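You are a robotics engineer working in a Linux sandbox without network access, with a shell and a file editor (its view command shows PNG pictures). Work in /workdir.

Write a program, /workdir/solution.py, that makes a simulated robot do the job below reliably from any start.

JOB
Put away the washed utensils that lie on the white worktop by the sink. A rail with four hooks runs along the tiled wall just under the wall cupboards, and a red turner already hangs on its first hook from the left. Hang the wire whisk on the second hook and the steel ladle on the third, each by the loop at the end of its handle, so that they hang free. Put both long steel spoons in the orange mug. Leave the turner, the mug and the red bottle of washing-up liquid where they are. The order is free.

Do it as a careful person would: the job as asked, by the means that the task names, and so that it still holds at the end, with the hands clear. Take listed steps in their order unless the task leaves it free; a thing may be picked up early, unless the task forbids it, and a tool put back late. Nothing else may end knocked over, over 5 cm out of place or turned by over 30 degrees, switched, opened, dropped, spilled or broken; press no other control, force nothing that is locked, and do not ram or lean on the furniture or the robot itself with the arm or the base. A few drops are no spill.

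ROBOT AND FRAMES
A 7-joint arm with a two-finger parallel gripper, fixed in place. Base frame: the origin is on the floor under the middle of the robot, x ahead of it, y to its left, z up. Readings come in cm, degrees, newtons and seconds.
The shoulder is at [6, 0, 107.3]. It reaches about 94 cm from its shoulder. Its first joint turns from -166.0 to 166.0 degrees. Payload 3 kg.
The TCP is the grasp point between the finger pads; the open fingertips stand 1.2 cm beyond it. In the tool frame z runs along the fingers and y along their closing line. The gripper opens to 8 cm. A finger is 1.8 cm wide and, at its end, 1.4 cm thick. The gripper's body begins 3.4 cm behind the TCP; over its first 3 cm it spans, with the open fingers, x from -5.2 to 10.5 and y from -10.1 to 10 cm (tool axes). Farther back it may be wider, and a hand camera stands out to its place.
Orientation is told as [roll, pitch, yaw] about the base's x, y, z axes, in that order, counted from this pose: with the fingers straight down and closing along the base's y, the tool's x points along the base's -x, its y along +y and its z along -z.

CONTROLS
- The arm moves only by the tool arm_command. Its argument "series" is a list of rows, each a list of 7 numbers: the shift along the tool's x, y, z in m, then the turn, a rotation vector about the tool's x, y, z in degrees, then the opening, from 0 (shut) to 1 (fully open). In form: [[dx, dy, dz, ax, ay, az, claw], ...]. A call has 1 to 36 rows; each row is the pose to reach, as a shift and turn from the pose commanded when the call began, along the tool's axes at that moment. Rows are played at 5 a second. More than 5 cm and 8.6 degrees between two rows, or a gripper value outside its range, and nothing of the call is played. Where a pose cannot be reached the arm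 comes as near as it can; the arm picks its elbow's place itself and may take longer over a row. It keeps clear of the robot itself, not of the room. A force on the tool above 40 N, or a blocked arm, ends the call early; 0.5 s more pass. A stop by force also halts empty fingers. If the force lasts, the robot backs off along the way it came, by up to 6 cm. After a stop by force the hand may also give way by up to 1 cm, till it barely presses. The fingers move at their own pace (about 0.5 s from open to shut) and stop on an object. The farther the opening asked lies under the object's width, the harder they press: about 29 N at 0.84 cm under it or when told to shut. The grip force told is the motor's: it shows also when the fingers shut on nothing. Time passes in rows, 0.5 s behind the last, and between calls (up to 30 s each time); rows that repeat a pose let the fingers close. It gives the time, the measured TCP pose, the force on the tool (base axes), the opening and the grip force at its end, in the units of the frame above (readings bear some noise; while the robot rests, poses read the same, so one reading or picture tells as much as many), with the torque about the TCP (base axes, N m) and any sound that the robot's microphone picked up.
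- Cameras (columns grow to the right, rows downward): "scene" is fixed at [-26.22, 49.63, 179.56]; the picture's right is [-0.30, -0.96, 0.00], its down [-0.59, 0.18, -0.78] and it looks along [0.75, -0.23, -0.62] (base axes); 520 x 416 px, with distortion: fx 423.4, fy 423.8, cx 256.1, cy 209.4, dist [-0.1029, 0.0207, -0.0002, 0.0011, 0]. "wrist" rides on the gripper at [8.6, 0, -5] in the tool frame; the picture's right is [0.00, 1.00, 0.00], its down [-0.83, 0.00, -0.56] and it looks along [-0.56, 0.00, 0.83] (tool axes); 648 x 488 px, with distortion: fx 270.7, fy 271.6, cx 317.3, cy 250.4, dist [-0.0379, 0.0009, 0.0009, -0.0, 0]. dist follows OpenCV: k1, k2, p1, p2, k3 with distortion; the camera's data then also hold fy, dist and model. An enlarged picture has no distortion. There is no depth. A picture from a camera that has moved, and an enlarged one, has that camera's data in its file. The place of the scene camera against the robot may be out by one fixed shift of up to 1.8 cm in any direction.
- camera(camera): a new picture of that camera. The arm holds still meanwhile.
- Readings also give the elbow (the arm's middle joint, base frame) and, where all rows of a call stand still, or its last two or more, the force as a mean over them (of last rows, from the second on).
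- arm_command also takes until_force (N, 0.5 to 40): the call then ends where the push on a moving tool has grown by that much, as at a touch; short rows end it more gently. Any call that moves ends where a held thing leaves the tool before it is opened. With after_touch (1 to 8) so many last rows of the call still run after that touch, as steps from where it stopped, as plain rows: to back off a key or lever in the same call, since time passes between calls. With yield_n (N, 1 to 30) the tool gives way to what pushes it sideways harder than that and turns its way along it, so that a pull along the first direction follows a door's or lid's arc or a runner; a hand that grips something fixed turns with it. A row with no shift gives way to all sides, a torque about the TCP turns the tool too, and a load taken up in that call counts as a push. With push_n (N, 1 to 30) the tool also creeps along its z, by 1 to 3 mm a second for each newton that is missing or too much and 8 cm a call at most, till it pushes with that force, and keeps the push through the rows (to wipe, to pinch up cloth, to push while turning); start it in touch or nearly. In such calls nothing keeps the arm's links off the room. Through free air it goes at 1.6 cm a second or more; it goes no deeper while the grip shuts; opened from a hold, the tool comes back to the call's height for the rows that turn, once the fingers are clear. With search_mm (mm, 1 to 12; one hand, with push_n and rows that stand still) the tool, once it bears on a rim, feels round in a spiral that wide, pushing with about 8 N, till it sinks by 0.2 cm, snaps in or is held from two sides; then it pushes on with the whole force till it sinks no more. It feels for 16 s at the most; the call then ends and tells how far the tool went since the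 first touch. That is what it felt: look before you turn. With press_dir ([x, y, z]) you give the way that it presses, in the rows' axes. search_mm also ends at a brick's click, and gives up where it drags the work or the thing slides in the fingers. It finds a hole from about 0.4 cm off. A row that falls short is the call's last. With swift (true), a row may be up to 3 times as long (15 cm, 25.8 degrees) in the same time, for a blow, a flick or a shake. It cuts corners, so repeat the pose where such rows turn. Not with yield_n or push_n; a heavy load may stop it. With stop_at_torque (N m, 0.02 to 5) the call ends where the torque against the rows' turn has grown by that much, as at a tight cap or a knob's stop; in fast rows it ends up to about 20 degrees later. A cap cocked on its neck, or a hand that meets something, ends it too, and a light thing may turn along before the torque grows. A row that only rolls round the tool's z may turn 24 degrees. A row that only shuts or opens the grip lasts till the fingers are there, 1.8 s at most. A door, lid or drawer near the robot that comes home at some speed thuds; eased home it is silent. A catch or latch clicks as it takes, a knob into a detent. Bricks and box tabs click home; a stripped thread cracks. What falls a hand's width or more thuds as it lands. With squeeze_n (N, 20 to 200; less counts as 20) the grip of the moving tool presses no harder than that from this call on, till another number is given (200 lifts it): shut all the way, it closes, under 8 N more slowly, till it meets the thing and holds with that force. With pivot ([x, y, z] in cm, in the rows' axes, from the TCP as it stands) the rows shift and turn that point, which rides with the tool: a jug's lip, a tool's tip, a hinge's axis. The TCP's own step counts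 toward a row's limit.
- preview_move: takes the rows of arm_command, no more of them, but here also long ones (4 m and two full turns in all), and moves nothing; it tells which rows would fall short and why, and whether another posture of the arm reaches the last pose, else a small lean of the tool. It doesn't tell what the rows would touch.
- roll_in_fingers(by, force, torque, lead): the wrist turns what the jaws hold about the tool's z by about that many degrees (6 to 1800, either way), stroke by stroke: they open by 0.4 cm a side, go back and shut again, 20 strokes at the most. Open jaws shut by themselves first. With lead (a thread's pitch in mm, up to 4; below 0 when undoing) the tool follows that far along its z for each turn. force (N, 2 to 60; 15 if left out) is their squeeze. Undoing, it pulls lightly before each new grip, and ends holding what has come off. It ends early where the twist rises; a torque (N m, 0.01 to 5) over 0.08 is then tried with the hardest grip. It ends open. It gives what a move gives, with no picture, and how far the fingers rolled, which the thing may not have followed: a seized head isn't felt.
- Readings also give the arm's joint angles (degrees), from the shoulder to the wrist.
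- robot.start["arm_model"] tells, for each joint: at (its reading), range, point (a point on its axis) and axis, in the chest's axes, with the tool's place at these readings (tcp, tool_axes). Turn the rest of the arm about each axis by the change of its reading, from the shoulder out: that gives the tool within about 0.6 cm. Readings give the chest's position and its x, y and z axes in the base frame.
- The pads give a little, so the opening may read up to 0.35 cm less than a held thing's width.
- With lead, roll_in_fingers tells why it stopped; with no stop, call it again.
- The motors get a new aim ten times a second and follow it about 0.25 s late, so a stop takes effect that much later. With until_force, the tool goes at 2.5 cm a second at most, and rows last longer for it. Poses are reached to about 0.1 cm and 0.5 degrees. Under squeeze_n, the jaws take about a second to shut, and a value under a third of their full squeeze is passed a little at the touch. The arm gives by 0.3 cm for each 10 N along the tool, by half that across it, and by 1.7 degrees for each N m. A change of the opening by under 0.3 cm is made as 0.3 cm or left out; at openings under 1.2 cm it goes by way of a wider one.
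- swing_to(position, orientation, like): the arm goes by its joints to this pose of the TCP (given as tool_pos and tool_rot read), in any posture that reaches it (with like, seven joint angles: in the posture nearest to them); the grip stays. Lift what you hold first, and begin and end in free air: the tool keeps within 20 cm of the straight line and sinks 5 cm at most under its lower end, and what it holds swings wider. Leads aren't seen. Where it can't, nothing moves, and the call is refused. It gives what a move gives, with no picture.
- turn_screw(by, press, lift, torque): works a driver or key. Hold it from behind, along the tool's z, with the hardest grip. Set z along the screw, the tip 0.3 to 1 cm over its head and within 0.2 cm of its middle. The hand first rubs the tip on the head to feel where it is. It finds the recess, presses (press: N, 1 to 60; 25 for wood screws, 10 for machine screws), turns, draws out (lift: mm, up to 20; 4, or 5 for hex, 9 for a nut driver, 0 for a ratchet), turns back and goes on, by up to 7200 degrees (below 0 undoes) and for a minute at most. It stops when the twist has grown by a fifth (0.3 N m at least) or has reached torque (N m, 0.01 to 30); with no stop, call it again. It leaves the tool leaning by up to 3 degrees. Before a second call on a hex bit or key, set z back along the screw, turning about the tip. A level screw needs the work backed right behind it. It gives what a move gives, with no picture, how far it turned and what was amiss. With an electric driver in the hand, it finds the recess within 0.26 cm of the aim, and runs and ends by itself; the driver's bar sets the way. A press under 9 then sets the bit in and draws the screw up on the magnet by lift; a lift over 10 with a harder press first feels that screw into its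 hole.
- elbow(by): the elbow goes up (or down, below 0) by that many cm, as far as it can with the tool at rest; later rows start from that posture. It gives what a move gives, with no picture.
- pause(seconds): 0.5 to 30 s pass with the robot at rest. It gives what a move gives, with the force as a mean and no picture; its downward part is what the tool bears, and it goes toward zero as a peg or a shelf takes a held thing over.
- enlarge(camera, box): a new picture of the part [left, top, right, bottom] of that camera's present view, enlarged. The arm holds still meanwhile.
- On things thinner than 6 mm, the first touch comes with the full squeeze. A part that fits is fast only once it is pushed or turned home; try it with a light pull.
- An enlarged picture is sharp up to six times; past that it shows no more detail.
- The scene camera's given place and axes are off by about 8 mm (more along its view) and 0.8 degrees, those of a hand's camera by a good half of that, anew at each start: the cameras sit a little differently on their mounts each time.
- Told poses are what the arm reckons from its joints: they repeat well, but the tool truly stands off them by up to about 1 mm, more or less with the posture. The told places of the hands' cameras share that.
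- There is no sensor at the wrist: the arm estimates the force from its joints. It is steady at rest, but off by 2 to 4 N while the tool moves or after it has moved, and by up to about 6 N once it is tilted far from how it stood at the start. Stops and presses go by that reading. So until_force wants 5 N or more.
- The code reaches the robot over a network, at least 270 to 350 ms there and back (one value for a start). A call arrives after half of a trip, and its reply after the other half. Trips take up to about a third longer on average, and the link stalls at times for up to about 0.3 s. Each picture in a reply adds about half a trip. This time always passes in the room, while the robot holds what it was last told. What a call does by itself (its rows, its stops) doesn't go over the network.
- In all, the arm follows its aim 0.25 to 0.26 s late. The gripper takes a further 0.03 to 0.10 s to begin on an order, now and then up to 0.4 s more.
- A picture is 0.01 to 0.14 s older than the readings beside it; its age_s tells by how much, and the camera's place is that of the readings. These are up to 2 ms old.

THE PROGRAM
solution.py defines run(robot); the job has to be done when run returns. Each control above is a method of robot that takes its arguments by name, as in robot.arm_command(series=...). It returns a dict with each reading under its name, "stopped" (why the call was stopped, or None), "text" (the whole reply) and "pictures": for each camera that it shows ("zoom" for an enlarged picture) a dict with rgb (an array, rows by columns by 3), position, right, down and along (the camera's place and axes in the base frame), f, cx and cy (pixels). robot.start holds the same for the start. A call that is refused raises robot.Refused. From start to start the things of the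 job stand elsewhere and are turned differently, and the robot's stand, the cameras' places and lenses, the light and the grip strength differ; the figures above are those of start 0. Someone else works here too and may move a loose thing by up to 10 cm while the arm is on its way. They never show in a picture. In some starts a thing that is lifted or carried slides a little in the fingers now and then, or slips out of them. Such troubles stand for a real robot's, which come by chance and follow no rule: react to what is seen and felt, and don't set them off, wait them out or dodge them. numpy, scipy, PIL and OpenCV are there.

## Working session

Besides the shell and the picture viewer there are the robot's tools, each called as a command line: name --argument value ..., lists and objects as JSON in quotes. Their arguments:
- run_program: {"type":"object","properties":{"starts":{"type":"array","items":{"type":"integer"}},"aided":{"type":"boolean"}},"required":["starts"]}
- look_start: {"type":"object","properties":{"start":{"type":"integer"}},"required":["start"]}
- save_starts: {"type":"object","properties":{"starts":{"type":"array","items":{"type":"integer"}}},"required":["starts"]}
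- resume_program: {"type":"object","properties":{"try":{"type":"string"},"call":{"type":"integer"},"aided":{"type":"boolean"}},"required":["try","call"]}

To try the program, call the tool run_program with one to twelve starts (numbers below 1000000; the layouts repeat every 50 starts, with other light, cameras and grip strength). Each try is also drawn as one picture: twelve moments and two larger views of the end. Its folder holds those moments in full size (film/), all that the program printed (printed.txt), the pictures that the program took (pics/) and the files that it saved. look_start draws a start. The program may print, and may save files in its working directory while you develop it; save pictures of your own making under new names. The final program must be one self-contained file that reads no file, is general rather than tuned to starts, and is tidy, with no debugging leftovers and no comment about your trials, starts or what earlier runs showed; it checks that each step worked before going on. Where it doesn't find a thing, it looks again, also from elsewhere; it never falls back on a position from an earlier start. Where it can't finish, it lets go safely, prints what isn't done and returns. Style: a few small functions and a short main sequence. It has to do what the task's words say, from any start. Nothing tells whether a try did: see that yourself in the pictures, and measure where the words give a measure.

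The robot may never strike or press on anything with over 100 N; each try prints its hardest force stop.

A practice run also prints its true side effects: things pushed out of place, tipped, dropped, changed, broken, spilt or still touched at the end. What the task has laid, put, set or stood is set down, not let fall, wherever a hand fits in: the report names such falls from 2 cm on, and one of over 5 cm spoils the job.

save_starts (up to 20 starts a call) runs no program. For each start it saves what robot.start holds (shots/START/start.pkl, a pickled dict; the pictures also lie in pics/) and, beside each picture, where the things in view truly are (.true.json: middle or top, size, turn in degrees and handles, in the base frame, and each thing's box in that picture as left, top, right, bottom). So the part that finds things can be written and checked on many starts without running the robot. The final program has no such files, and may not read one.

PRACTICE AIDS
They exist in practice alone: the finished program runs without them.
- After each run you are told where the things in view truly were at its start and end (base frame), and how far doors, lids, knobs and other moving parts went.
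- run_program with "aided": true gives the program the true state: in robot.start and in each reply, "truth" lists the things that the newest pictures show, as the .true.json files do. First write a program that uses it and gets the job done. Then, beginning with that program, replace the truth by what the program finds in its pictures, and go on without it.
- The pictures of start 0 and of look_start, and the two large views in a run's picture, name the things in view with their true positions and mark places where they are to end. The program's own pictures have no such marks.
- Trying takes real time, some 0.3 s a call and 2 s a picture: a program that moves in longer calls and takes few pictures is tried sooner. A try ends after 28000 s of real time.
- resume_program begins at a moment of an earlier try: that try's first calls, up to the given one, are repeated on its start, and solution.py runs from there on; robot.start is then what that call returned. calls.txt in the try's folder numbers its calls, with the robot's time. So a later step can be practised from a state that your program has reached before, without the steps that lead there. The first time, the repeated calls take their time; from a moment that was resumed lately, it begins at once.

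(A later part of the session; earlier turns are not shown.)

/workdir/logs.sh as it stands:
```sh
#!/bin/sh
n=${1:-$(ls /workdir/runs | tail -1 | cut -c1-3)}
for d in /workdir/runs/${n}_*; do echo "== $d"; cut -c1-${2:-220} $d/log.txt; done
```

```bash
cd /workdir && cat src/d_view.py src/e_kitchen.py src/f_things.py src/g_survey.py
```

```text
# ---------------------------------------------------------------- seeing

def camera_pose(picture):
    axes = np.column_stack([picture[k] for k in ("right", "down", "along")])
    return pose(picture["position"], Rotation.from_matrix(axes).as_matrix())


class View:
    """A picture from the hand camera, without distortion and with the hand itself masked out."""

    def __init__(self, arm, picture):
        self.arm, self.told, self.tool, self.cache = arm, camera_pose(picture), arm.measured(), {}
        self.riding = False
        self.focal = np.array([picture["f"], picture.get("fy", picture["f"])])
        self.centre = np.array([picture["cx"], picture["cy"]])
        self.rgb = np.ascontiguousarray(picture["rgb"])
        if "dist" in picture:
            K = np.r_[np.c_[np.diag(self.focal), self.centre], [Z]]
            self.rgb = cv2.undistort(self.rgb, K, np.array(picture["dist"], float))
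        self.shade = np.log(self.rgb.mean(2, dtype=np.float32) + 12)
        self.mask = np.ones(self.shade.shape, np.uint8)
        self.hide(carry_balls(arm.tool, np.vstack([finger_balls(arm.width), ball_row((0, -9, -5, 2), (0, 9, -5, 2), 19)])))

    @property
    def pose(self):
        return (np.linalg.inv(self.tool) if self.riding else self.arm.base) @ self.told @ self.arm.mount

    def in_hand(self):
        """The same view in the tool's frame, for what the hand holds."""
        twin = copy.copy(self)
        twin.riding = True
        return twin

    def in_colour(self):
        """The same view with orange for dark."""
        twin, logs = copy.copy(self), np.log(self.rgb.astype(np.float32) + 12)
        twin.shade, twin.cache = (logs[..., 2] - logs[..., 0]) / 2, {}
        return twin

    def hide(self, balls):
        """Leave out what these balls cover."""
        self.mask, self.cache = self.mask.copy(), {}
        for pixel, depth, radius in zip(*self.project(balls[:, :3]), balls[:, 3]):
            if depth > 1:
                cv2.circle(self.mask, tuple(pixel.astype(int)), int((radius + 0.5) * self.focal[0] / depth), 0, -1)

    def project(self, points):
        """Pixels and depths of points."""
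        seen = carry(np.linalg.inv(self.pose), points)
        return self.focal * seen[..., :2] / np.maximum(seen[..., 2:], 0.01) + self.centre, seen[..., 2]

    def sample(self, image, points):
        """What an image that goes with this view holds at a 2-D array of points; 0 out of view."""
        pixels = np.clip(self.project(points)[0], -9, 9999).astype(np.float32)
        return cv2.remap(image, pixels, None, cv2.INTER_LINEAR)

    def shows(self, points):
        """The share of the points that are in view."""
        return self.sample(self.mask, np.reshape(points, (1, -1, 3))).mean()

    def slopes(self, blur):
        """The gradient of the brightness less its soft part, which shadows make, measured against the contrast nearby."""
        if blur not in self.cache:
            sharp = self.shade - ndimage.gaussian_filter(self.shade, 2.5 * blur)
            slope = np.dstack([ndimage.gaussian_filter(sharp, blur, order) for order in ((0, 1), (1, 0))]) * blur * 1.5
            nearby = np.sqrt(ndimage.gaussian_filter((slope ** 2).sum(2), 3 * blur))
            self.cache[blur] = slope * (self.mask / (nearby + 0.012))[..., None]
        return self.cache[blur]

    def flat_slopes(self, grid):
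        """The direction of the brightness's gradient on a level grid."""
        slope = np.dstack([ndimage.gaussian_filter(self.sample(self.shade, grid), 0.8, order) for order in ((1, 0), (0, 1))])
        return slope * cv2.erode(self.sample(self.mask, grid), np.ones((5, 5)))[..., None] / (np.linalg.norm(slope, axis=2, keepdims=True) + 0.025)

    def edge_fit(self, outline, poses, blur, flipped, slack):
        """How well each point of an outline lies on an edge, give or take so many blurs, for each of n poses: n x points.

        A row of an outline is a point on a rod's axis, the rod's direction, and its radius, whose sign picks the
        side.  The thing should be darker than its ground; the reverse counts by the factor 'flipped'."""
        seen = (np.linalg.inv(self.pose) @ poses).astype(np.float32)
        axes, outline = seen[:, :3, :3].transpose(0, 2, 1), outline.astype(np.float32)
        points = outline[:, :3] @ axes + seen[:, None, :3, 3]
        across = np.cross(outline[:, 3:6] @ axes, points)
        across /= np.linalg.norm(across, axis=2, keepdims=True) + 1e-6
        points += across * outline[:, 6:]
        pixels = self.focal * points[..., :2] / np.maximum(points[..., 2:], 0.01) + self.centre
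        outward = across[..., :2] * np.sign(outline[:, 6:]) / (np.linalg.norm(across[..., :2], axis=2, keepdims=True) + 1e-6)
        pixels, best = np.clip(pixels, -999, 9999).astype(np.float32), -9
        for k in np.linspace(-slack, slack, 2 * int(np.ceil(slack / 2)) + 1).tolist():
            slope = cv2.remap(self.slopes(blur), pixels + k * blur * outward, None, cv2.INTER_LINEAR)
            rise = slope[..., 0] * outward[..., 0] + slope[..., 1] * outward[..., 1]
            skew = np.abs(slope[..., 0] * outward[..., 1] - slope[..., 1] * outward[..., 0])
            best = np.maximum(best, (np.maximum(rise, -flipped * rise) - skew) * (1 - (k / (slack + 2)) ** 2))
        return best


def edge(*corners, spacing=0.4):
    """The outline of an edge through the corners, with the darker side on its right as seen from above."""
    return rod(*[(*corner, 1e-4) for corner in corners], spacing=spacing, sides=(1,))


def rod(*corners, spacing=0.4, sides=(1, -1)):
    """The outline of a round rod through the corners (x, y, z, radius)."""
    corners = np.array(corners, float)
    run = np.r_[0, np.cumsum(np.linalg.norm(np.diff(corners[:, :3], axis=0), axis=1))]
    knots = np.linspace(0, run[-1], int(run[-1] / spacing) + 2)
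    line = np.column_stack([np.interp(knots, run, column) for column in corners.T])
    middle, direction = (line[1:] + line[:-1]) / 2, unit(np.diff(line[:, :3], axis=0))
    return np.vstack([np.c_[middle[:, :3], direction, side * middle[:, 3]] for side in sides])


def moved(T, outline):
    return np.c_[carry(T, outline[:, :3]), outline[:, 3:6] @ T[:3, :3].T, outline[:, 6]]


def arc(radius_x, radius_y, first=360, last=0, count=17):
    angles = np.radians(np.linspace(first, last, count))
    return np.c_[radius_x * np.cos(angles), radius_y * np.sin(angles), np.zeros(count)]


def match(views, outline, poses, blur, flipped=0.5, slack=0):
    return np.mean([view.edge_fit(outline, poses, blur, flipped, slack).mean(1) for view in views], 0)


def nudges(sixes):
    poses = np.tile(np.eye(4), (len(sixes), 1, 1))
    poses[:, :3, 3], poses[:, :3, :3] = sixes[:, :3], Rotation.from_rotvec(sixes[:, 3:], degrees=True).as_matrix()
    return poses


def fit(views, outline, start, spread, blur=1.1, flipped=0.5, tries=4):
    """The pose near the start, spread by so much along and about its own axes, at which an outline matches best."""
    spread, found = np.asarray(spread, float), []
    pixels = [views[0].project(carry(start @ T, outline[::5, :3]))[0] for T in nudges(RANDOM.normal(0, spread, (20, 6)))]
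    widest = np.clip(2 * np.median(np.linalg.norm(np.std(pixels, 0), axis=1)) / blur, 2, 16)
    for attempt in range(tries):
        mean, scatter = RANDOM.normal(0, 0.5 * (attempt > 0), 6), np.eye(6)
        for slack in [*np.geomspace(widest, 2, int(np.log2(widest)))[attempt % 2:], 0]:
            for _ in range(6):
                draws = np.vstack([mean, RANDOM.multivariate_normal(mean, scatter, 120)])
                scores = match(views, outline, start @ nudges(draws * spread), blur, flipped, slack) - 0.002 * (draws ** 2).sum(1)
                best = draws[np.argsort(-scores)[:15]]
                scatter = 0.15 * scatter + (best - mean).T @ (best - mean) / len(best)
                mean = best.mean(0)
            scatter = 4 * scatter + 0.002 * np.eye(6)
        found.append((start @ nudge(best[0] * spread), scores.max()))
    return max(found, key=lambda one: one[1])


def flat_grid(corners, height, cell):
    xs, ys = (np.arange(low, high, cell) for low, high in zip(*corners))
    return np.stack(np.meshgrid(xs, ys, [height], indexing="ij"), -1)[:, :, 0]


def search(slopes, grid, outline, yaws, count):
    """The likeliest poses of a flat outline, given the slopes of the brightness on a level grid."""
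    cell = grid[1, 0, 0] - grid[0, 0, 0]
    reach = int(np.linalg.norm(outline[:, :2], axis=1).max() / cell + np.abs(outline[:, 6]).max() / cell) + 2
    best, best_yaw = np.zeros(grid.shape[:2]), np.zeros(grid.shape[:2])
    for yaw in yaws:
        turned = moved(turn(Z, yaw), outline)
        outward = np.cross(Z, turned[:, 3:6])
        cells = ((turned[:, :3] + outward * outline[:, 6:]) / cell).round().astype(int) + reach
        stencil = np.zeros((2 * reach + 1, 2 * reach + 1, 3), np.float32)
        stencil[cells[:, 0], cells[:, 1]] = outward * np.sign(outline[:, 6:])
        scores = sum(cv2.filter2D(slopes[..., k], -1, stencil[..., k], borderType=cv2.BORDER_CONSTANT) for k in (0, 1))
        scores /= np.count_nonzero(stencil.any(2))
        best_yaw[scores > best] = yaw
        best = np.maximum(best, scores)
    found = []
    for _ in range(count):
        j, i = cv2.minMaxLoc(best)[3]
        found.append(pose(grid[i, j]) @ turn(Z, best_yaw[i, j]))
        cv2.circle(best, (j, i), 8, 0, -1)
    return found


# ---------------------------------------------------------------- the camera's seat and the kitchen's place

PAD = np.array([(0.865, 4.15, 0.92), (0.865, 4.92, 0.92), (0.865, 4.94, -0.6), (0.865, 4.83, -0.6), (-0.865, 4.83, -0.6), (-0.865, 4, -0.6)])
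PADS_OUTLINE = np.vstack([edge(*PAD, spacing=0.06), edge(*PAD[::-1] * (1, -1, 1), spacing=0.06)])
KITCHEN_OUTLINE = np.vstack([
    edge((FRONT, 60, WORKTOP), (FRONT, RIGHT_END, WORKTOP), (-26, RIGHT_END, WORKTOP), spacing=2),
    edge(*[(SINK[i], SINK[j], WORKTOP + 0.1) for i, j in ((1, 2), (0, 2), (0, 3), (1, 3))], spacing=1.5),
    edge((-24.5, -67, WORKTOP), (-24.5, -45, WORKTOP), spacing=1.5),
    edge((-37.3, -86, WORKTOP), (-37.3, -74, WORKTOP), spacing=1.5)])


def calibrate(arm, views):
    """Find how the hand camera truly sits, from where it sees the pads of the open fingers."""
    views = [view.in_hand() for view in views]
    for view in views:
        view.mask, view.cache = np.ones_like(view.mask), {}
    along = pose(axes=arm.lens[:3, :3])
    pads, _ = fit(views, moved(np.linalg.inv(along), PADS_OUTLINE), along, (0.35, 0.35, 0.5, 0, 0, 0.6), flipped=0)
    arm.mount = arm.mount @ between(arm.lens, along @ between(pads, arm.lens))


def find_kitchen(views):
    """The kitchen's pose in the robot's frame, by the edges of the worktop and of the sink, and how well they match."""
    grid = flat_grid(((-20, -130), (130, 130)), WORKTOP, 1)
    slopes = sum(view.flat_slopes(grid) for view in views)
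    middle = pose((-45, -20, WORKTOP))
    guesses = search(slopes, grid, moved(np.linalg.inv(middle), KITCHEN_OUTLINE), np.arange(-60, 150, 1.5), 6)
    return max((refine_kitchen(views, guess @ np.linalg.inv(middle)) for guess in guesses), key=lambda found: found[1])


def refine_kitchen(views, guess):
    middle = pose((-45, -20, 0))
    outline = KITCHEN_OUTLINE - np.r_[middle[:3, 3], np.zeros(4)]
    found, score = fit(views, outline, guess @ middle, (0.8, 0.8, 0, 0, 0, 0.8), flipped=0, tries=1)
    return found @ np.linalg.inv(middle), score



# ---------------------------------------------------------------- the things

class Kind:
    """A kind of thing.  Its origin is at the end of its handle, and its x axis points out of that end."""

    def __init__(self, outline, balls, height, pitch, end=None, width=0.0):
        self.outline, self.balls = np.vstack(outline), np.vstack(balls)
        self.height, self.lying = WORKTOP + height, turn(Y, pitch)
        self.end, self.width = end and np.vstack(end), width     # the outline of what shows in the hand; the width where it is gripped
        self.opening = width + 1.8


def strip(*corners, spacing=0.4):
    """The outline of a flat strip, given the corners of its left edge with x growing."""
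    return np.vstack([edge(*corners, spacing=spacing), edge(*np.array(corners[::-1]) * (1, -1, 1), spacing=spacing)])


WHISK = Kind([rod((-11.3, 0, 0, 1.03), (-1, 0, 0, 1.03)), edge((-0.8, 0.9, 0), (-0.8, -0.9, 0), spacing=0.15),
              rod((-26.3, 0, 0, 2.35), (-24, 0, 0, 2.75), (-22, 0, 0, 2.55), (-20, 0, 0, 2.1), (-16, 0, 0, 1.15), (-12, 0, 0, 0.6), spacing=0.6)],
             [ball_row((-3, 0, 0, 1.1), (-16, 0, 0, 1.1), 8), ball_row((-19, 0, 0, 2), (-25, 0, 0, 3.2), 4)], 0.98, 4.1,
             [rod((-0.6, 0, -0.43, 0.1), *np.c_[carry(turn(X, 90), arc(0.5, 0.5, -90, 90, 9)), np.full(9, 0.1)], (-0.6, 0, 0.43, 0.1), spacing=0.06),
              rod((-6, 0, 0, 1.04), (-1.1, 0, 0, 1.04), spacing=0.12)], 2.08)
LADLE_STRIP = [(-15, 0.565, 0.87), (-13, 0.6, 0.87), (-11, 0.645, 0.87), (-9, 0.695, 0.87), (-8.3, 0.72, 0.87)]
LADLE = Kind([strip((-22, 0.5, 1.1), (-17.4, 0.53, 0.9), *LADLE_STRIP, (-5, 0.83, 0.87), (-2.4, 0.96, 0.87), (0.3, 1.02, 0.87)),
              edge((0.9, 0.9, 0.4), (0.9, -0.9, 0.4), spacing=0.15), rod((-27.8, 0, 5.1, 3.7), (-25.5, 0, 5.45, 4.1), spacing=0.2)],
             [ball_row((-3, 0, 0.9, 1), (-24, 0, 1.2, 1), 12), carry_balls(pose((-27, 0, 5.3)) @ turn(Y, 82), np.c_[arc(2.3, 2.3, count=7), np.full(7, 2.3)])], 1.6, -5.3,
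             [strip(*LADLE_STRIP, spacing=0.1)], 1.17)
SPOON = Kind([strip((-15.8, 0.29, 0), (0, 0.46, 0), spacing=0.5), moved(pose((-18.35, 0, 0)), edge(*arc(2.58, 1.98, 345, 15), spacing=0.3)),
              edge((0, 0.46, 0), (0, -0.46, 0), spacing=0.15)],
             [ball_row((-0.4, 0, 0, 0.5), (-15.4, 0, 0, 0.5), 16), np.c_[arc(1.8, 1.2, count=9) - (18.35, 0, 0), np.full(9, 0.8)]], 0.3, 1.2,
             [strip((-3, 0.43, 0), (0, 0.46, 0), spacing=0.06), edge((0, 0.46, 0), (0, -0.46, 0), spacing=0.03)], 0.82)
MUG_HANDLE = np.array([(4.2, 0, -1.5, 0.55), (6.4, 0, -1.5, 0.55), (7.3, 0, -2.6, 0.55), (7.2, 0, -5, 0.55), (6, 0, -6.6, 0.55), (4.2, 0, -7, 0.55)])
MUG = Kind([rod(*np.c_[arc(3.82, 3.82, count=25), np.full(25, 0.2)]), rod((0, 0, -8, 3.9), (0, 0, -0.5, 4)), rod(*MUG_HANDLE, spacing=0.25)],
           [np.c_[arc(3.3, 3.3, count=13) - (0, 0, z), np.full(13, 1)] for z in (0.8, 2.8, 4.8, 6.8)] + [MUG_HANDLE + (0, 0, 0, 0.4)], 9.2, 0)
SINK_BOX = [(SINK[0], SINK[2], 0), (SINK[1], SINK[3], 99)]
WORK_AREA = ((FRONT - 12, RIGHT_END - 6), (WALL - 1, 0))


def settle(views, kind, guess, spread=1.0, tries=4):
    """The pose near the guess in which a thing lies on the worktop, and how well it matches there."""
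    middle = pose(kind.outline[:, :3].mean(0) * (1, 1, 0))
    level = pose((*guess[:2, 3], kind.height)) @ turn(Z, heading(guess[:3, 0]))
    found, score = fit(views, moved(between(middle, kind.lying), kind.outline), level @ middle, np.array([0.8, 0.4, 0, 0, 0, 2.5]) * spread, tries=tries)
    return found @ between(middle, kind.lying), score


def likeness(views, kind, place):
    """How well a thing in this pose agrees with the views; the weakest quarter of its outline counts most."""
    outline = kind.outline
    shown = sum(view.sample(view.mask, carry(place, outline[None, :, :3]))[0].astype(float) for view in views)
    scores = sum(view.edge_fit(outline, place[None], 1.1, 0.5, 1)[0] for view in views) / np.maximum(shown, 1)
    left = outline[:, 1] + outline[:, 3] * outline[:, 6] > 0
    quarters = 2 * left + (outline[:, 0] > np.median(outline[:, 0]))
    return (scores.mean() + min(scores[quarters == k].mean() for k in range(4))) / 2


def spot(views, kind):
    """The pose in which a thing of this kind most likely lies on the worktop, and how well it matches."""
    grid = flat_grid(WORK_AREA, kind.height + np.median(carry(kind.lying, kind.outline[:, :3])[:, 2]), 0.35)
    bare = gap_to_boxes(np.dstack([grid, np.ones(grid.shape[:2])])[:, :, None], np.r_[FURNITURE[2:], [SINK_BOX]]) > 0
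    bare &= (np.abs(grid[..., 0] - FRONT) > 1) & (grid[..., 1] > RIGHT_END + 1)
    found = [settle([view], kind, guess, 0.6, 1)[0] for view in views
             for guess in search(view.flat_slopes(grid) * bare[..., None], grid, kind.outline, range(0, 360, 3), 3)]
    return max(((place, likeness(views, kind, place)) for place in found), key=lambda one: one[1])


def heading(v):
    return np.degrees(np.arctan2(v[1], v[0]))


# ---------------------------------------------------------------- taking stock

KINDS = {"mug": MUG, "ladle": LADLE, "first spoon": SPOON, "second spoon": SPOON, "whisk": WHISK}
STATIONS = [(-22, -16), (-38, -24), (-38, -48), (-44, -68)]


def get_bearings(arm):
    """Find the kitchen, turning the hand on the spot until the worktop is in view."""
    views, found = [], []
    for swivel in (0, -70, -70, 210):
        if swivel:
            arm.move(arm.aim @ turn(Z, swivel / 2), arm.aim @ turn(Z, swivel))
        views.append(arm.look())
        calibrate(arm, views)
        found.append(find_kitchen(views[-1:]))
        if found[-1][1] > 0.55:
            break
    kitchen, score = max(found, key=lambda one: one[1])
    if score < 0.4:
        raise Failed("the worktop is not in view")
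    arm.base = np.linalg.inv(kitchen)


def look_down(arm, spot, height, aside=0 * X):
    """Go where the camera looks down at a spot on the worktop, from as nearly above it as the arm can."""
    spot = np.r_[spot[:2], WORKTOP]
    home = unit(np.r_[(carry(arm.base, SHOULDER) - spot)[:2], 0])
    arm.face(spot, [spot + aside + back * home + (height - back / 4) * Z for back in range(0, 40, 5)])


def survey(arm, names):
    """Look over the whole worktop, and give the poses of those of the named things that are seen to lie there."""
    views = []
    for station in STATIONS:
        look_down(arm, station, 42, (max(-12, -52 - station[0]), 3, 0))
        views.append(arm.look())
    calibrate(arm, views)
    arm.base = np.linalg.inv(refine_kitchen(views, np.eye(4))[0]) @ arm.base
    places = {}
    for name in sorted(names, key=list(KINDS).index):
        kind = KINDS[name]
        place, score = spot([view.in_colour() for view in views] if kind is MUG else views, kind)
        arm.clutter.pop(name, None)
        if score > 0.4:
            places[name], arm.clutter[name] = place, carry_balls(place, kind.balls)
            for view in views:
                view.hide(arm.clutter[name])
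    return places
```

```bash
cd /workdir && cat src/h_pick.py src/i_hang.py dev/dbg.py dev/ex9.py dev/fits.py dev/env.py
```

```text
# ---------------------------------------------------------------- picking up and laying down

FINGERTIPS = np.array(list(itertools.product((-0.9, 0.9), (-1, 1), [1.2])))


def back(tool, distance):
    return tool @ pose(-distance * Z)


def grip(along, slant, roll=0.0, height=0.0, swivel=0.0):
    """The tool's pose on a handle, so far from its end, with the camera on the end's side."""
    return pose((-along, 0, height)) @ turn(Z, swivel) @ turn(X, 180 + roll) @ turn(Y, slant)


def grips(kind, place):
    """Ways to take a thing that lies in this pose, with their costs.  The ladle must be held where it balances."""
    roll = roll_of(place)
    if kind is WHISK:
        return [(abs(along - 8) + abs(lean - roll - 5) / 5, grip(along, 20, lean - roll)) for along in (7, 8) for lean in (-14, -7, 0, 7, 14)]
    if kind is LADLE:
        return [(abs(along - 17) + abs(swivel) / 5 - slant / 5, grip(along, slant, np.clip(roll, -12, 12) - roll, 0.87, swivel))
                for along in (16, 17) for slant in (0, -6) for swivel in (-8, 0, 8)]
    return [(abs(along - 5) / 3 + abs(swivel) / 10 - slant / 10, grip(along, slant - 1.2, 0, 0, swivel))
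            for along in (3, 4, 5, 6, 7) for slant in (0, -10) for swivel in (-15, 0, 15)]


def roll_of(place):
    """By how much a thing is rolled about its handle, from -90 to 90."""
    return np.degrees(np.arctan(place[2, 1] / place[2, 2]))


def on_top(tool, opening):
    """The pose, raised as far as the fingertips need to clear the worktop."""
    lowest = carry(tool, FINGERTIPS * (1, opening / 2 + 1.3, 1))[:, 2].min()
    return pose(max(0, WORKTOP + 0.04 - lowest) * Z) @ tool


def plan_grip(arm, name, place):
    """The handiest grip on a thing, as a pose on the thing, and the posture from which to come down to it."""
    kind = KINDS[name]
    costs, tools = zip(*[(cost, on_top(place @ hold, kind.opening)) for cost, hold in grips(kind, place)])
    with arm.allowing(name):
        order = arm.ranked(tools, costs, kind.opening)
        number, joints = arm.plan([[back(tools[k], 12), tools[k]] for k in order], kind.opening)
    return between(place, tools[order[number]]), joints


def look_closely(arm, name, place, spread=1.0):
    """Where a thing lies now, as seen from here, after a guess."""
    kind = KINDS[name]
    view = arm.look(carry(place, kind.outline[:, :3]), 2 * spread)
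    view = view.in_colour() if kind is MUG else view
    found, _ = settle([view], kind, place, spread)
    score = match([view], kind.outline, found[None], 1.1, slack=2)[0] / max(view.shows(carry(found, kind.outline[:, :3])), 0.25)
    note("close", name, score, as_six(between(place, found)), view.index)
    if score < 0.45:
        raise Failed(f"the {name} is no longer where it was seen")
    arm.clutter[name] = carry_balls(found, kind.balls)
    return found


def find_loop(arm, place):
    """The whisk's pose with its loop in the x-z plane, from a look at the loop from each side."""
    views = []
    for side in (-1, 1):
        look_down(arm, place[:3, 3], 20, carry(place, (-3, side * 11, 0)) * (1, 1, 0) - place[:3, 3] * (1, 1, 0))
        place = look_closely(arm, "whisk", place)
        views.append(arm.look(carry(place, [(0.5, 0, 0), (-3, 0, 0)]), 1.5))
    place = fit(views, WHISK.end, place, (0.2, 0.15, 0.15, 20, 0.5, 1), 2, tries=2)[0]
    place, score = max((fit(views, WHISK.end, place @ turn(X, roll), (0.1, 0.05, 0.05, 10, 0.3, 0.5), 1.5, tries=1) for roll in range(0, 180, 36)),
                       key=lambda found: found[1])
    note("loop", score, place[:3, 3], roll_of(place), view_ids(views))
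    if score < 0.3:
        raise Failed("the whisk's loop can't be made out")
    return place @ turn(X, 180 * (place[2, 2] < 0))


def check_grip(arm, name):
    if abs(arm.width - KINDS[name].width) > 0.4:
        raise Failed(f"the {name} is not between the fingers")


def see_held(arm, name, held, views=None):
    """The pose of the held thing in the tool's frame, after a guess."""
    kind = KINDS[name]
    check_grip(arm, name)
    views = views or [arm.look(carry(arm.tool @ held, kind.end[:, :3]), 0.8)]
    pinch = pose(np.linalg.inv(held)[:3, 3])
    spread = (0.4 * (kind is not LADLE), 0.08, 0.05, 4 * (kind is WHISK), 3, 0.5)
    found, score = fit([view.in_hand() for view in views], moved(np.linalg.inv(pinch), kind.end), held @ pinch, spread, 1.5, flipped=0.8)
    note("held", name, score, as_six(between(held @ pinch, found)), arm.width, view_ids(views))
    if score < 0.3:
        raise Failed(f"the {name} has shifted in the fingers")
    found = found @ np.linalg.inv(pinch)
    arm.load = carry_balls(found, kind.balls[kind.balls[:, 0] < -5])
    return found


def close_on(arm, name, place):
    """Shut the fingers on a thing that lies on the worktop; gives its pose in the tool's frame."""
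    kind, roll = KINDS[name], turn(X, roll_of(place))
    hold, joints = plan_grip(arm, name, place)
    arm.travel(joints)
    arm.opening = kind.opening
    for distance, spread in ((4, 1), (0, 0.4)):
        place = look_closely(arm, name, place, spread) @ roll
        tool = on_top(place @ hold, kind.opening)
        arm.move(back(tool, 4))
    arm.move(tool, step=0.7, until_force=10)
    note("down", as_six(between(tool, arm.tool)), arm.reading["ft_force"], arm.reading["stopped"])
    if np.linalg.norm(between(tool, arm.tool)[:3, 3]) > 0.5:
        raise Failed(f"the fingers met something on their way to the {name}")
    arm.move(openings=(0, 0, 0))
    note("grip", arm.width, arm.reading["grip_force"])
    check_grip(arm, name)
    held = between(arm.tool, place)
    held = turn(Z, -heading(held[:3, 0])) @ held
    held[1, 3] = 0
    return held


def pick(arm, name, place):
    """Lift a thing off the worktop; gives its pose in the tool's frame."""
    if name == "whisk":
        place = find_loop(arm, place)
    held = close_on(arm, name, place)
    del arm.clutter[name]
    arm.move(pose(2 * Z) @ arm.aim, step=0.7)
    arm.move(pose(11 * Z) @ arm.aim, step=2)
    return see_held(arm, name, held)


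def lay_down(arm, name, held, place):
    """Lay the held thing on the worktop in this pose and take the hand away."""
    kind = KINDS[name]
    tool = on_top(place @ np.linalg.inv(held), kind.opening)
    arm.travel(arm.plan([[pose(13 * Z) @ tool, tool]])[1])
    arm.move(pose(3 * Z) @ tool)
    arm.move(tool, step=0.5, until_force=8)
    arm.move(openings=[kind.opening] * 3)
    arm.load = NO_BALLS
    arm.move(back(arm.aim, 12), openings=[8])
    arm.clutter[name] = carry_balls(place, kind.balls)


# ---------------------------------------------------------------- hanging

SEAT = 142.3                                           # the height of a hook's wire at its lowest
HOOKS = {"whisk": 0, "ladle": -10, "nothing": -20}
HOOK_WIRE = np.array([(-1.4, 0, 1.9), (-1.4, 0, 0.6), (-1.2, 0, 0.2), (-0.75, 0, 0), (0.75, 0, 0), (1.2, 0, 0.2), (1.4, 0, 0.6), (1.4, 0, 4)])
HOOK_OUTLINE = rod(*np.c_[HOOK_WIRE, np.full(8, 0.19)], spacing=0.1)
HOOK_BALLS = {f"hook for {name}": np.c_[HOOK_WIRE + (0, y, SEAT), np.full(8, 0.3)] for name, y in HOOKS.items()}
HANGING = {"whisk": pose(-0.2 * Z) @ turn(Y, -90) @ turn(X, 90),
           "ladle": turn(Y, -90) @ turn(X, 90) @ turn(Y, -10) @ pose(-0.55 * X)}


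def attitude(twist, rise, roll, swing=0):
    """A thing turned from lying with its end towards the wall.  At a roll of 90 the hand is on its right."""
    return turn(Z, twist) @ turn(Y, -rise) @ turn(X, roll) @ turn(Y, -swing)


def find_hook(arm, name):
    """The pose of a thing's hook, from a look at it from each side."""
    hook, views = pose((0, HOOKS[name], SEAT)), []
    for side in (1, -1):
        arm.face(hook[:3, 3] + Z, [carry(hook, (-ahead, side * 13, -3)) for ahead in (14, 17, 21, 26)])
        views.append(arm.look(carry(hook, HOOK_WIRE), 2))
    found, score = fit(views, HOOK_OUTLINE, hook, (0.5, 0.5, 0.2, 0, 0, 0), 1.5, flipped=1)
    note("hook", name, score, found[:3, 3], view_ids(views))
    if score < 0.35:
        raise Failed(f"the hook for the {name} can't be made out")
    return found


def plan_hanging(arm, name, held, hook, way_in, entries, exits):
    """The best attitudes in which to bring a thing to its hook and to let go of it, and the posture to begin in.

    way_in gives the thing's poses for an entry attitude; entries and exits are lists of costs and attitudes."""
    tool = lambda T: hook @ T @ np.linalg.inv(held)
    with arm.allowing(f"hook for {name}"):
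        ins = arm.ranked([tool(way_in(turned)[-3]) for _, turned in entries], np.array([cost for cost, _ in entries]))
        outs = arm.ranked([tool(pose(-0.4 * X) @ turned) for _, turned in exits], np.array([cost for cost, _ in exits]))
        pairs = [(entries[ins[i]][1], exits[outs[j]][1]) for i, j in sorted(np.ndindex(min(len(ins), 20), min(len(outs), 20)), key=sum)]
        number, joints = arm.plan([*map(tool, way_in(entry)), tool(pose(-0.4 * X) @ leaving)] for entry, leaving in pairs)
    note("plan", name, number, [np.round(as_six(T)[3:]) for T in pairs[number]], joints)
    return (*pairs[number], joints)


def whisk_way(entry):
    """Under the hook, in front of it, over its tip and down round the tip."""
    return [pose(point) @ entry for point in ((-5, -1, -3), (-1.9, -0.5, -2.5), (-4, -1, -1), (-4, -1, 2.8), (-1.4, 0, 2.8), (-1.4, 0, 2.3), (-1.4, 0, 1))]


def thread_whisk(arm, held, hook):
    """Bring the whisk's loop over the hook's tip, try it with a tug, and swing the whisk down."""
    entries = [((rise / 15) ** 2 + (roll / 20) ** 2 + abs(twist + 30) / 60, attitude(twist, rise, 90 + roll))
               for twist in range(-60, 1, 15) for rise in (5, 10, 15, 20, 24) for roll in (0, 10, 18, 25, 32)]
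    exits = [((90 - rise) / 15 + (twist / 30) ** 2 + (swing / 15) ** 2, attitude(twist, rise, 90, swing))
             for twist in range(-40, 1, 10) for rise in range(40, 81, 10) for swing in (-10, 0, 10, 20)]
    entry, leaving, joints = plan_hanging(arm, "whisk", held, hook, whisk_way, entries, exits)
    arm.travel(joints)
    tool = lambda T: hook @ T @ np.linalg.inv(held)
    _, under, *around, over, _, threaded = whisk_way(entry)
    held = see_held(arm, "whisk", held)
    views = []
    for way in ([under], [*around, over]):
        arm.move(*map(tool, way), step=1.5)
        views.append(arm.look([*carry(hook, HOOK_WIRE[:4]), *carry(arm.tool @ held, WHISK.end[:, :3])], 0.3))
        views[-1].hide(carry_balls(arm.tool @ held, ball_row((-1.3, 0, 0, 0.6), (-8, 0, 0, 0.6), 12)))
    seen, score = fit(views, HOOK_OUTLINE, hook, (0.2, 0.2, 0.15, 0, 0, 0), 1.5, flipped=1)
    note("hook again", score, seen[:3, 3] - hook[:3, 3], view_ids(views))
    hook = seen
    for aside in ((0, 0), (0, 0.25), (0, -0.25), (0.25, 0), (-0.25, 0)):
        held = see_held(arm, "whisk", held)
        shift = pose(aside[0] * unit(entry[:3, 0] * (1, 1, 0)) + aside[1] * unit(np.cross(Z, entry[:3, 0])))
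        arm.move(tool(shift @ over))
        arm.look(carry(hook, HOOK_WIRE[:2]), 1.5)
        arm.move(tool(shift @ threaded), step=0.15, until_force=7)
        note("lowered", aside, (arm.tool @ held)[:3, 3] - hook[:3, 3], arm.reading["ft_force"], arm.reading["stopped"])
        arm.look(carry(hook, HOOK_WIRE[:2]), 1.5)
        if not arm.reading["stopped"]:
            arm.move(tool(threaded @ pose(-1.2 * X)), step=0.1, until_force=6)
            note("tug", (arm.tool @ held)[:3, 3] - hook[:3, 3], arm.reading["ft_force"], arm.reading["stopped"])
            if arm.reading["stopped"]:
                break
        arm.move(pose(1.6 * Z) @ arm.aim, step=0.5)
    else:
        raise Failed("the whisk's loop would not go over its hook")
    swing = [entry @ nudge(as_six(between(entry, leaving)) * share) for share in np.linspace(0, 1, 9)]
    bend = [(-1.4, 0, 1)] + [(-0.75 - 0.65 * np.cos(angle), 0, 0.65 - 0.65 * np.sin(angle)) for angle in np.radians(np.linspace(10, 75, 8))]
    arm.move(*[tool(pose(point) @ turned) for point, turned in zip(bend, swing)], step=0.3, swivel=4)
    note("swung", arm.reading["ft_force"])


def ladle_way(entry, aside=0.0):
    """From the front to above the hook, sideways till the handle leans on the wire, and down along it."""
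    def leaning(x, z, press):
        place = pose((x + aside, 0, z)) @ entry @ pose(-0.75 * X)
        return pose((carry(np.linalg.inv(place), (-1, 0, 0.7))[2] - 0.56 + 0) / entry[1, 2] * Y + press * Y) @ place
    high = 2.7 + 2 * entry[2, 0]
    return [leaning(*step) for step in ((-5, high, -1.3), (-0.4, high, -1.3), (-0.4, high, 0.4), (0.2, 2.2, 0.4), (0, -1.2, 0.3))]


def thread_ladle(arm, held, hook):
    """Lower the ladle's bent end over the hook till the hook bears it, and swing the ladle down."""
    entries = [((90 - rise) / 10 + (twist / 10) ** 2 + ((swing - 10) / 20) ** 2, attitude(twist, rise, 90, swing))
               for twist in (0, -6, -12) for rise in range(45, 81, 5) for swing in (0, 10, 20, 30)]
    exits = [((90 - rise) / 10 + (twist / 20) ** 2 + ((swing - 10) / 10) ** 2, attitude(twist, rise, 90, swing))
             for twist in (0, -10, -20) for rise in range(40, 81, 5) for swing in (5, 10, 15, 20)]
    entry, leaving, joints = plan_hanging(arm, "ladle", held, hook, ladle_way, entries, exits)
    arm.travel(joints)
    tool = lambda T: hook @ T @ np.linalg.inv(held)
    for aside in (0, -0.3, 0.3):
        held = see_held(arm, "ladle", held)
        front, *over, low = ladle_way(entry, aside)
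        arm.move(*map(tool, (front, *over)), step=0.7)
        arm.move(tool(low), step=0.15, until_force=7)
        arch = carry(np.linalg.inv(hook) @ arm.tool @ held, 0.75 * X)
        note("lowered", aside, arch, arm.reading["ft_force"], arm.reading["stopped"], "expected", 0.19 + 1.02 * entry[0, 0])
        if arm.reading["stopped"] and arch[2] < 1.3 + entry[0, 0]:
            break
        arm.move(*map(tool, (*over[::-1], front)), step=0.7)
    else:
        raise Failed("the ladle would not catch on its hook")
    held = see_held(arm, "ladle", held)
    arch = carry(np.linalg.inv(hook) @ arm.tool @ held, 0.75 * X) + 0.2 * Z
    arm.move(*[tool(pose(arch) @ T @ pose(-0.75 * X)) for T in [entry, *glide(entry, leaving, 1, 3)]], swivel=4)
    note("swung", arm.reading["ft_force"])


def hang(arm, name, held, hook):
    """Hang the held thing on its hook and take the hand away."""
    (thread_whisk if name == "whisk" else thread_ladle)(arm, held, hook)
    arm.move(openings=np.arange(arm.width + 0.3, 8, 0.35))
    arm.load, arm.opening = NO_BALLS, 8
    arm.move(back(arm.aim, 6), step=1)
    arm.clutter[name] = carry_balls(hook @ HANGING[name], KINDS[name].balls)

import pickle, time
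np.set_printoptions(precision=2,suppress=True,linewidth=200)
_N=[0]; TAG=['']
_vinit=View.__init__
def _view_init(self,arm,picture):
    _vinit(self,arm,picture)
    p=dict(picture); p['rgb']=cv2.imencode('.png',np.ascontiguousarray(picture['rgb']))[1]
    r={k:v for k,v in arm.reading.items() if k not in('pictures',)}
    if _N[0]==0:
        s=dict(arm.robot.start); s['pictures']={'wrist':dict(s['pictures']['wrist'])}; pickle.dump(s,open('start.pkl','wb'))
    import sys
    f=sys._getframe(1); names=[]
    while f is not None and len(names)<3:
        if f.f_code.co_name not in('look','<listcomp>','<genexpr>','_w'): names.append(f.f_code.co_name)
        f=f.f_back
    self.index=_N[0]
    pickle.dump(dict(pic=p,reading=r,base=arm.base,mount=arm.mount,tag=TAG[0] or names[0]),open('view%03d.pkl'%_N[0],'wb')); _N[0]+=1
View.__init__=_view_init
_T0=time.time(); _ARM=[None]
_ainit=Arm.__init__
def _arm_init(self,robot): _ainit(self,robot); _ARM[0]=self
Arm.__init__=_arm_init
def note(*a):
    import sys
    f=lambda x: '%.2f'%x if isinstance(x,(float,np.floating)) else str(x)
    with open('log.txt','a') as o: o.write('[%.0f/%.0f] '%(_ARM[0].reading['time_s'],time.time()-_T0)+' '.join(map(f,a))+'\n')
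def view_ids(views): return [v.index for v in views]
_FITS=[]; _fit=fit
def fit(views,outline,start,*a,**k):
    T,sc=_fit(views,outline,start,*a,**k)
    import sys
    pickle.dump(dict(ids=view_ids(views),riding=views[0].riding,outline=outline,start=start,T=T,score=sc,base=_ARM[0].base,mount=_ARM[0].mount,by=sys._getframe(1).f_code.co_name,a=a,k=k),open('fits.pkl','ab'))
    return T,sc
def truth_of(name):
    for t in _ARM[0].reading.get('truth',[]):
        if name.split()[-1] in t['name']: note('   truth',t['name'],carry(_ARM[0].base,t.get('centre',t.get('top'))),t['yaw'],t.get('tilt'))
def run(robot):
    import traceback
    arm=Arm(robot); get_bearings(arm); arm.clutter.update(HOOK_BALLS); places=survey(arm,KINDS)
    for name in ('whisk','ladle'):
      hook=find_hook(arm,name); truth_of('hook')
      for attempt in range(3):
        try:
            held=pick(arm,name,places[name])
        except Failed as e:
            note('FAILED',e); arm.move(openings=[KINDS[name].opening]*2); arm.load=NO_BALLS; arm.move(pose(10*Z)@arm.aim,openings=[8]); places.update(survey(arm,[name])); continue
        try: hang(arm,name,held,hook)
        except Failed: note(traceback.format_exc()); return
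        arm.face(carry(hook,(0,0,-10)),[carry(hook,(-b,-8,-8)) for b in (26,30,35)]); arm.look(); arm.look(carry(hook,HOOK_WIRE),2); truth_of(name)
        break
from env import *
def load_fits(d):
    F=[]
    with open(d+'/fits.pkl','rb') as f:
        while True:
            try: F.append(pickle.load(f))
            except EOFError: return F
def overlay(arm,vs,f,i,crop=None):
    arm.base,arm.mount=f['base'],f['mount']; v=vs[i].in_hand() if f['riding'] else vs[i]
    im=draw(v,f['outline'],f['start'],col=(255,0,0),rad=.7); im=draw(v,f['outline'],f['T'],im,rad=.9)
    if crop:
        p=v.project(carry(f['T'],f['outline'][:,:3]))[0]; lo=np.clip(p.min(0)-crop,0,None).astype(int); hi=(p.max(0)+crop).astype(int)
        if (hi>lo+5).all() and lo[0]<im.shape[1]-5 and lo[1]<im.shape[0]-5: im=im[lo[1]:hi[1],lo[0]:hi[0]]
    return im
if __name__=='__main__':
    d=sys.argv[1]; arm,vs=load_run(d); F=load_fits(d)
    if len(sys.argv)==2:
        for k,f in enumerate(F):
            if len(f['ids'])>1 or f['by'] not in('settle','refine_kitchen') or f['ids'][0]>3: print(k,f['by'],f['ids'],'%.2f'%f['score'],as_six(between(f['start'],f['T'])))
    else:
        ims=[];lab=[]
        for a in sys.argv[4:]:
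            if a[0]=='v': ims.append(vs[int(a[1:])].rgb); lab.append(a+' '+vs[int(a[1:])].tag); continue
            k=int(a.rstrip('c')); f=F[k]
            for i in f['ids']: ims.append(overlay(arm,vs,f,i,30*(a[-1]=='c'))); lab.append('%d %s v%d %.2f'%(k,f['by'],i,f['score']))
        mont(ims,'/workdir/v/a.png',int(sys.argv[2]),int(sys.argv[3]),int(int(sys.argv[3])*.753),labels=lab)
import sys,glob,pickle,json,time,types
sys.path.insert(0,'/workdir/dev')
from mont import mont
for _f in sorted(glob.glob('/workdir/src/[a-y]_*.py')): exec(compile(open(_f).read(),_f,'exec'))
np.set_printoptions(precision=2,suppress=True,linewidth=200)
def L(f): return pickle.load(open(f,'rb'))
def things0(s):
    T={}
    for c in ('scene','wrist'):
        for t in json.load(open(f'/workdir/shots/{s}/pics/000_{c}.true.json'))['things']:
            T[(t['name'],tuple(t.get('centre',[0])))]=t
    return list(T.values())
def true_kitchen(ts):
    for t in ts:
        if 'hook' in t['name'] and 'top' in t:
            K=pose((*t['top'][:2],0))@turn(Z,t['yaw']+90)
            return K@pose(10*Y) if 'third' in t['name'] else K
def fake_arm(start): return Arm(types.SimpleNamespace(start=start))
def draw(view,outline,T,im=None,col=(0,255,0),rad=1):
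    im=view.rgb.copy() if im is None else im
    P=carry(T,outline[:,:3]); t=outline[:,3:6]@T[:3,:3].T
    P=P+unit(np.cross(t,P-view.pose[:3,3]))*outline[:,6:]
    for p in view.project(P)[0]:
        if np.abs(p).max()<3000: cv2.circle(im,(int(p[0]*16),int(p[1]*16)),int(rad*16),col,-1,cv2.LINE_AA,4)
    return im
def load_run(d):
    arm=fake_arm(L(d+'/start.pkl')); vs=[]
    for f in sorted(glob.glob(d+'/view*.pkl')):
        r=L(f); p=r['pic']; p['rgb']=cv2.imdecode(p['rgb'],1); arm.reading=r['reading']; arm.base=r['base']; arm.mount=r['mount']
        v=View(arm,p); v.tag=r['tag']; v.reading=r['reading']; v.base0=r['base']; v.mount0=r['mount']; vs.append(v)
    return arm,vs
def rectv(view,T,xr,yr,ppc=60,gain=1,grid=1):
    xs=np.arange(xr[0],xr[1],1/ppc); ys=np.arange(yr[1],yr[0],-1/ppc)
    P=carry(T,np.stack([*np.meshgrid(xs,ys),np.zeros((len(ys),len(xs)))],-1))
    im=np.clip(view.sample(view.rgb,P)*float(gain),0,255).astype(np.uint8); ov=im.copy()
    if grid:
      for x in np.arange(np.ceil(xr[0]/grid)*grid,xr[1],grid):
        A=int(round((x-xr[0])*ppc)); cv2.line(ov,(A,0),(A,im.shape[0]),(0,255,255),1)
        for o in (im,ov): cv2.putText(o,'%g'%x,(A+2,12),0,.4,(255,0,0),1)
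      for y in np.arange(np.ceil(yr[0]/grid)*grid,yr[1],grid):
        B=int(round((yr[1]-y)*ppc)); cv2.line(ov,(0,B),(im.shape[1],B),(0,255,255),1)
        for o in (im,ov): cv2.putText(o,'%g'%y,(2,B-2),0,.4,(255,0,0),1)
    return cv2.addWeighted(im,.7,ov,.3,0)
```

```bash
cd /workdir && ./logs.sh 014 && cd dev && python fits.py ../runs/014_start16
```

```text
== /workdir/runs/014_start16
[71/109] hook whisk 0.64 [ -0.37   0.15 142.53] [5, 6]
[71/109]    truth second utensil rail hook [ -0.25   0.26 142.5 ] -45.00 None
[76/115] close whisk 0.84 [-0.17  0.24 -0.01 -0.03  0.    0.37] 7
[82/122] close whisk 0.62 [ 0.03 -0.02  0.   -0.03  0.    0.49] 9
[82/125] loop 0.60 [-22.89 -12.44  92.14] 17.31 [8, 10]
[94/138] close whisk 0.84 [ -0.04  -0.24  -0.1  -17.22  -0.42  -1.2 ] 11
[97/141] close whisk 0.83 [ -0.07   0.08  -0.03 -17.34   0.07   0.43] 12
[101/145] down [-0.08 -0.   -0.04  0.    0.11  0.02] [-0.6, 0.5, 1.7] None
[103/147] grip 1.97 34.20
[106/155] held whisk 0.95 [ 0.01  0.11  0.05 -3.16 -0.26 -0.03] 1.97 [13]
[106/156] plan whisk 2 [array([107., -39.,  -4.]), array([ 53., -76.,  39.])] [ 12.12  19.05  57.37  93.55 140.5   45.21 108.61]
[120/177] held whisk 0.84 [ 0.26  0.13 -0.   -0.14  5.06 -0.74] 1.97 [14]
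[126/187] hook again 0.27 [0.1  0.31 0.07] [15, 16]
[126/191] held whisk 0.74 [ 0.09 -0.09 -0.1  -0.31  2.72  1.25] 1.97 [17]
[134/199] lowered (0, 0) [-1.44 -0.03  1.05] [0.8, 1.4, 2.1] None
[138/205] tug [-2.37  0.64  0.7 ] [-0.6, 3.3, 0.1] None
[140/209] held whisk 0.84 [ 0.25  0.03 -0.04  0.31  2.32 -0.22] 1.97 [20]
[146/217] lowered (0, 0.25) [-1.24  0.27  1.03] [-0.8, 2.2, 1.2] None
[150/223] tug [-2.42  0.61  0.68] [-0.2, 2.3, 0.0] None
[152/227] held whisk 0.82 [-0.02  0.03  0.02 -0.49 -0.26 -0.17] 1.97 [23]
[158/237] lowered (0, -0.25) [-1.57 -0.21  1.04] [0.4, 2.7, 1.2] None
[163/243] tug [-2.42  0.56  0.74] [0.5, 2.5, 0.2] None
[164/247] held whisk 0.85 [-0.01  0.02 -0.01 -0.31  0.19 -0.07] 1.97 [26]
[171/255] lowered (0.25, 0) [-1.19 -0.12  1.  ] [-0.4, 2.8, 0.8] None
[175/262] tug [-2.43  0.59  0.74] [0.3, 3.3, 1.8] None
[177/266] held whisk 0.85 [ 0.03 -0.    0.   -0.09  0.16 -0.03] 1.97 [29]
[183/274] lowered (-0.25, 0) [-1.6   0.15  1.01] [1.0, 3.1, -0.1] None
[187/280] tug [-2.4   0.62  0.72] [0.0, 1.9, 1.7] None
[189/282] Traceback (most recent call last):
  File "solution.py", line 1045, in run
    try: hang(arm,name,held,hook)
         ~~~~^^^^^^^^^^^^^^^^^^^^
  File "solution.py", line 993, in hang
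    (thread_whisk if name == "whisk" else thread_ladle)(arm, held, hook)
    ~~~~~~~~~~~~~~~~~~~~~~~~~~~~~~~~~~~~~~~~~~~~~~~~~~~^^^^^^^^^^^^^^^^^
  File "solution.py", line 948, in thread_whisk
    raise Failed("the whisk's loop would not go over its hook")
<run_path>.Failed: the whisk's loop would not go over its hook

== /workdir/runs/014_start4
[68/108] hook whisk 0.70 [ -0.73  -0.01 142.39] [5, 6]
[68/108]    truth second utensil rail hook [ -0.53   0.2  142.5 ] -45.00 None
[68/108]    truth third utensil rail hook [ -0.52  -9.84 142.5 ] -45.00 None
[75/116] close whisk 0.88 [-0.19  0.19 -0.01 -0.02  0.    0.22] 7
[80/123] close whisk 0.60 [ 0.04 -0.26  0.   -0.02  0.    0.25] 9
[80/127] loop 0.64 [-23.08 -12.65  92.29] 16.86 [8, 10]
[92/138] close whisk 0.87 [ -0.12  -0.3   -0.25 -16.79  -0.03  -0.87] 11
[94/141] close whisk 0.84 [  0.02  -0.     0.   -16.87   0.02   0.16] 12
[98/145] down [ 0.   -0.02 -0.02 -0.17  0.18 -0.12] [-1.0, -1.3, 1.4] None
[100/147] grip 1.98 33.20
[104/155] held whisk 1.01 [ 0.11  0.05 -0.05 -5.33  3.32 -0.31] 1.98 [13]
[104/155] plan whisk 0 [array([101., -38.,  -7.]), array([ 59., -70.,  31.])] [ 27.45  19.71  36.05  85.29 138.12  41.21 116.  ]
[118/177] held whisk 0.73 [-0.04  0.07 -0.12  1.7  -2.21  0.31] 1.98 [14]
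[124/190] hook again 0.30 [ 0.05  0.26 -0.04] [15, 16]
[124/193] held whisk 0.77 [ 0.16  0.02 -0.1  -2.94  1.37 -0.13] 1.98 [17]
[132/200] lowered (0, 0) [-1.49 -0.11  1.93] [-2.4, -6.9, 2.0] stopped in row 11: the force on the tool changed by as much as was asked; the commanded pose now lies on the row's line, as far along as the tool got
[134/206] held whisk 0.67 [-0.04  0.01 -0.05  3.21 -0.69  0.62] 1.96 [20]
[141/216] lowered (0, 0.25) [-1.13  0.25  0.85] [0.5, -3.9, 4.1] None
[143/219] tug [-1.14  0.2   0.83] [-1.0, -5.8, 1.6] stopped in row 2: the force on the tool changed by as much as was asked; the commanded pose now lies on the row's line, as far along as the tool got
[150/231] swung [0.5, -2.9, 3.4]
[162/247]    truth whisk [ -1.67  -0.37 128.3 ] 109.00 94
[181/266] hook ladle 0.65 [ -0.73  -9.98 142.38] [25, 26]
[181/266]    truth second utensil rail hook [ -0.53   0.2  142.5 ] -45.00 None
[181/266]    truth third utensil rail hook [ -0.52  -9.84 142.5 ] -45.00 None
[191/276] close ladle 0.79 [-0.82  0.07  0.08  0.07  0.    0.7 ] 27
[193/279] close ladle 0.67 [-0.2  -0.26  0.02 -0.15  0.   -1.59] 28
[198/282] down [-0.   -0.03 -0.03  0.12 -0.1  -0.18] [1.4, -1.0, -0.7] None
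[199/284] grip 1.12 33.10
[203/290] held ladle 1.37 [ 0.   -0.1  -0.04  0.   -0.27  0.02] 1.12 [29]
[203/291] plan ladle 0 [array([ 86., -70.,  33.]), array([ 68., -77.,  38.])] [ 32.03  30.71  13.19  75.83 104.43  81.22  96.57]
[215/309] held ladle 0.70 [ 0.    0.25  0.04 -0.    2.69 -0.22] 1.12 [30]
[224/322] lowered 0 [-0.09  0.9   0.01] [-3.1, -7.8, -0.3] stopped in row 20: the force on the tool changed by as much as was asked; the commanded pose now lies on the row's line, as far along as the tool got expected 0.
[224/323] held ladle 0.75 [-0.   -0.07 -0.02 -0.    0.02  0.48] 1.12 [31]
[227/327] swung [-4.0, -5.7, -0.1]
[237/341]    truth ladle [ -0.09 -11.54 127.5 ] 117.00 95
== /workdir/runs/014_start6cut: /workdir/runs/014_start6/log.txt: No such file or directory
```

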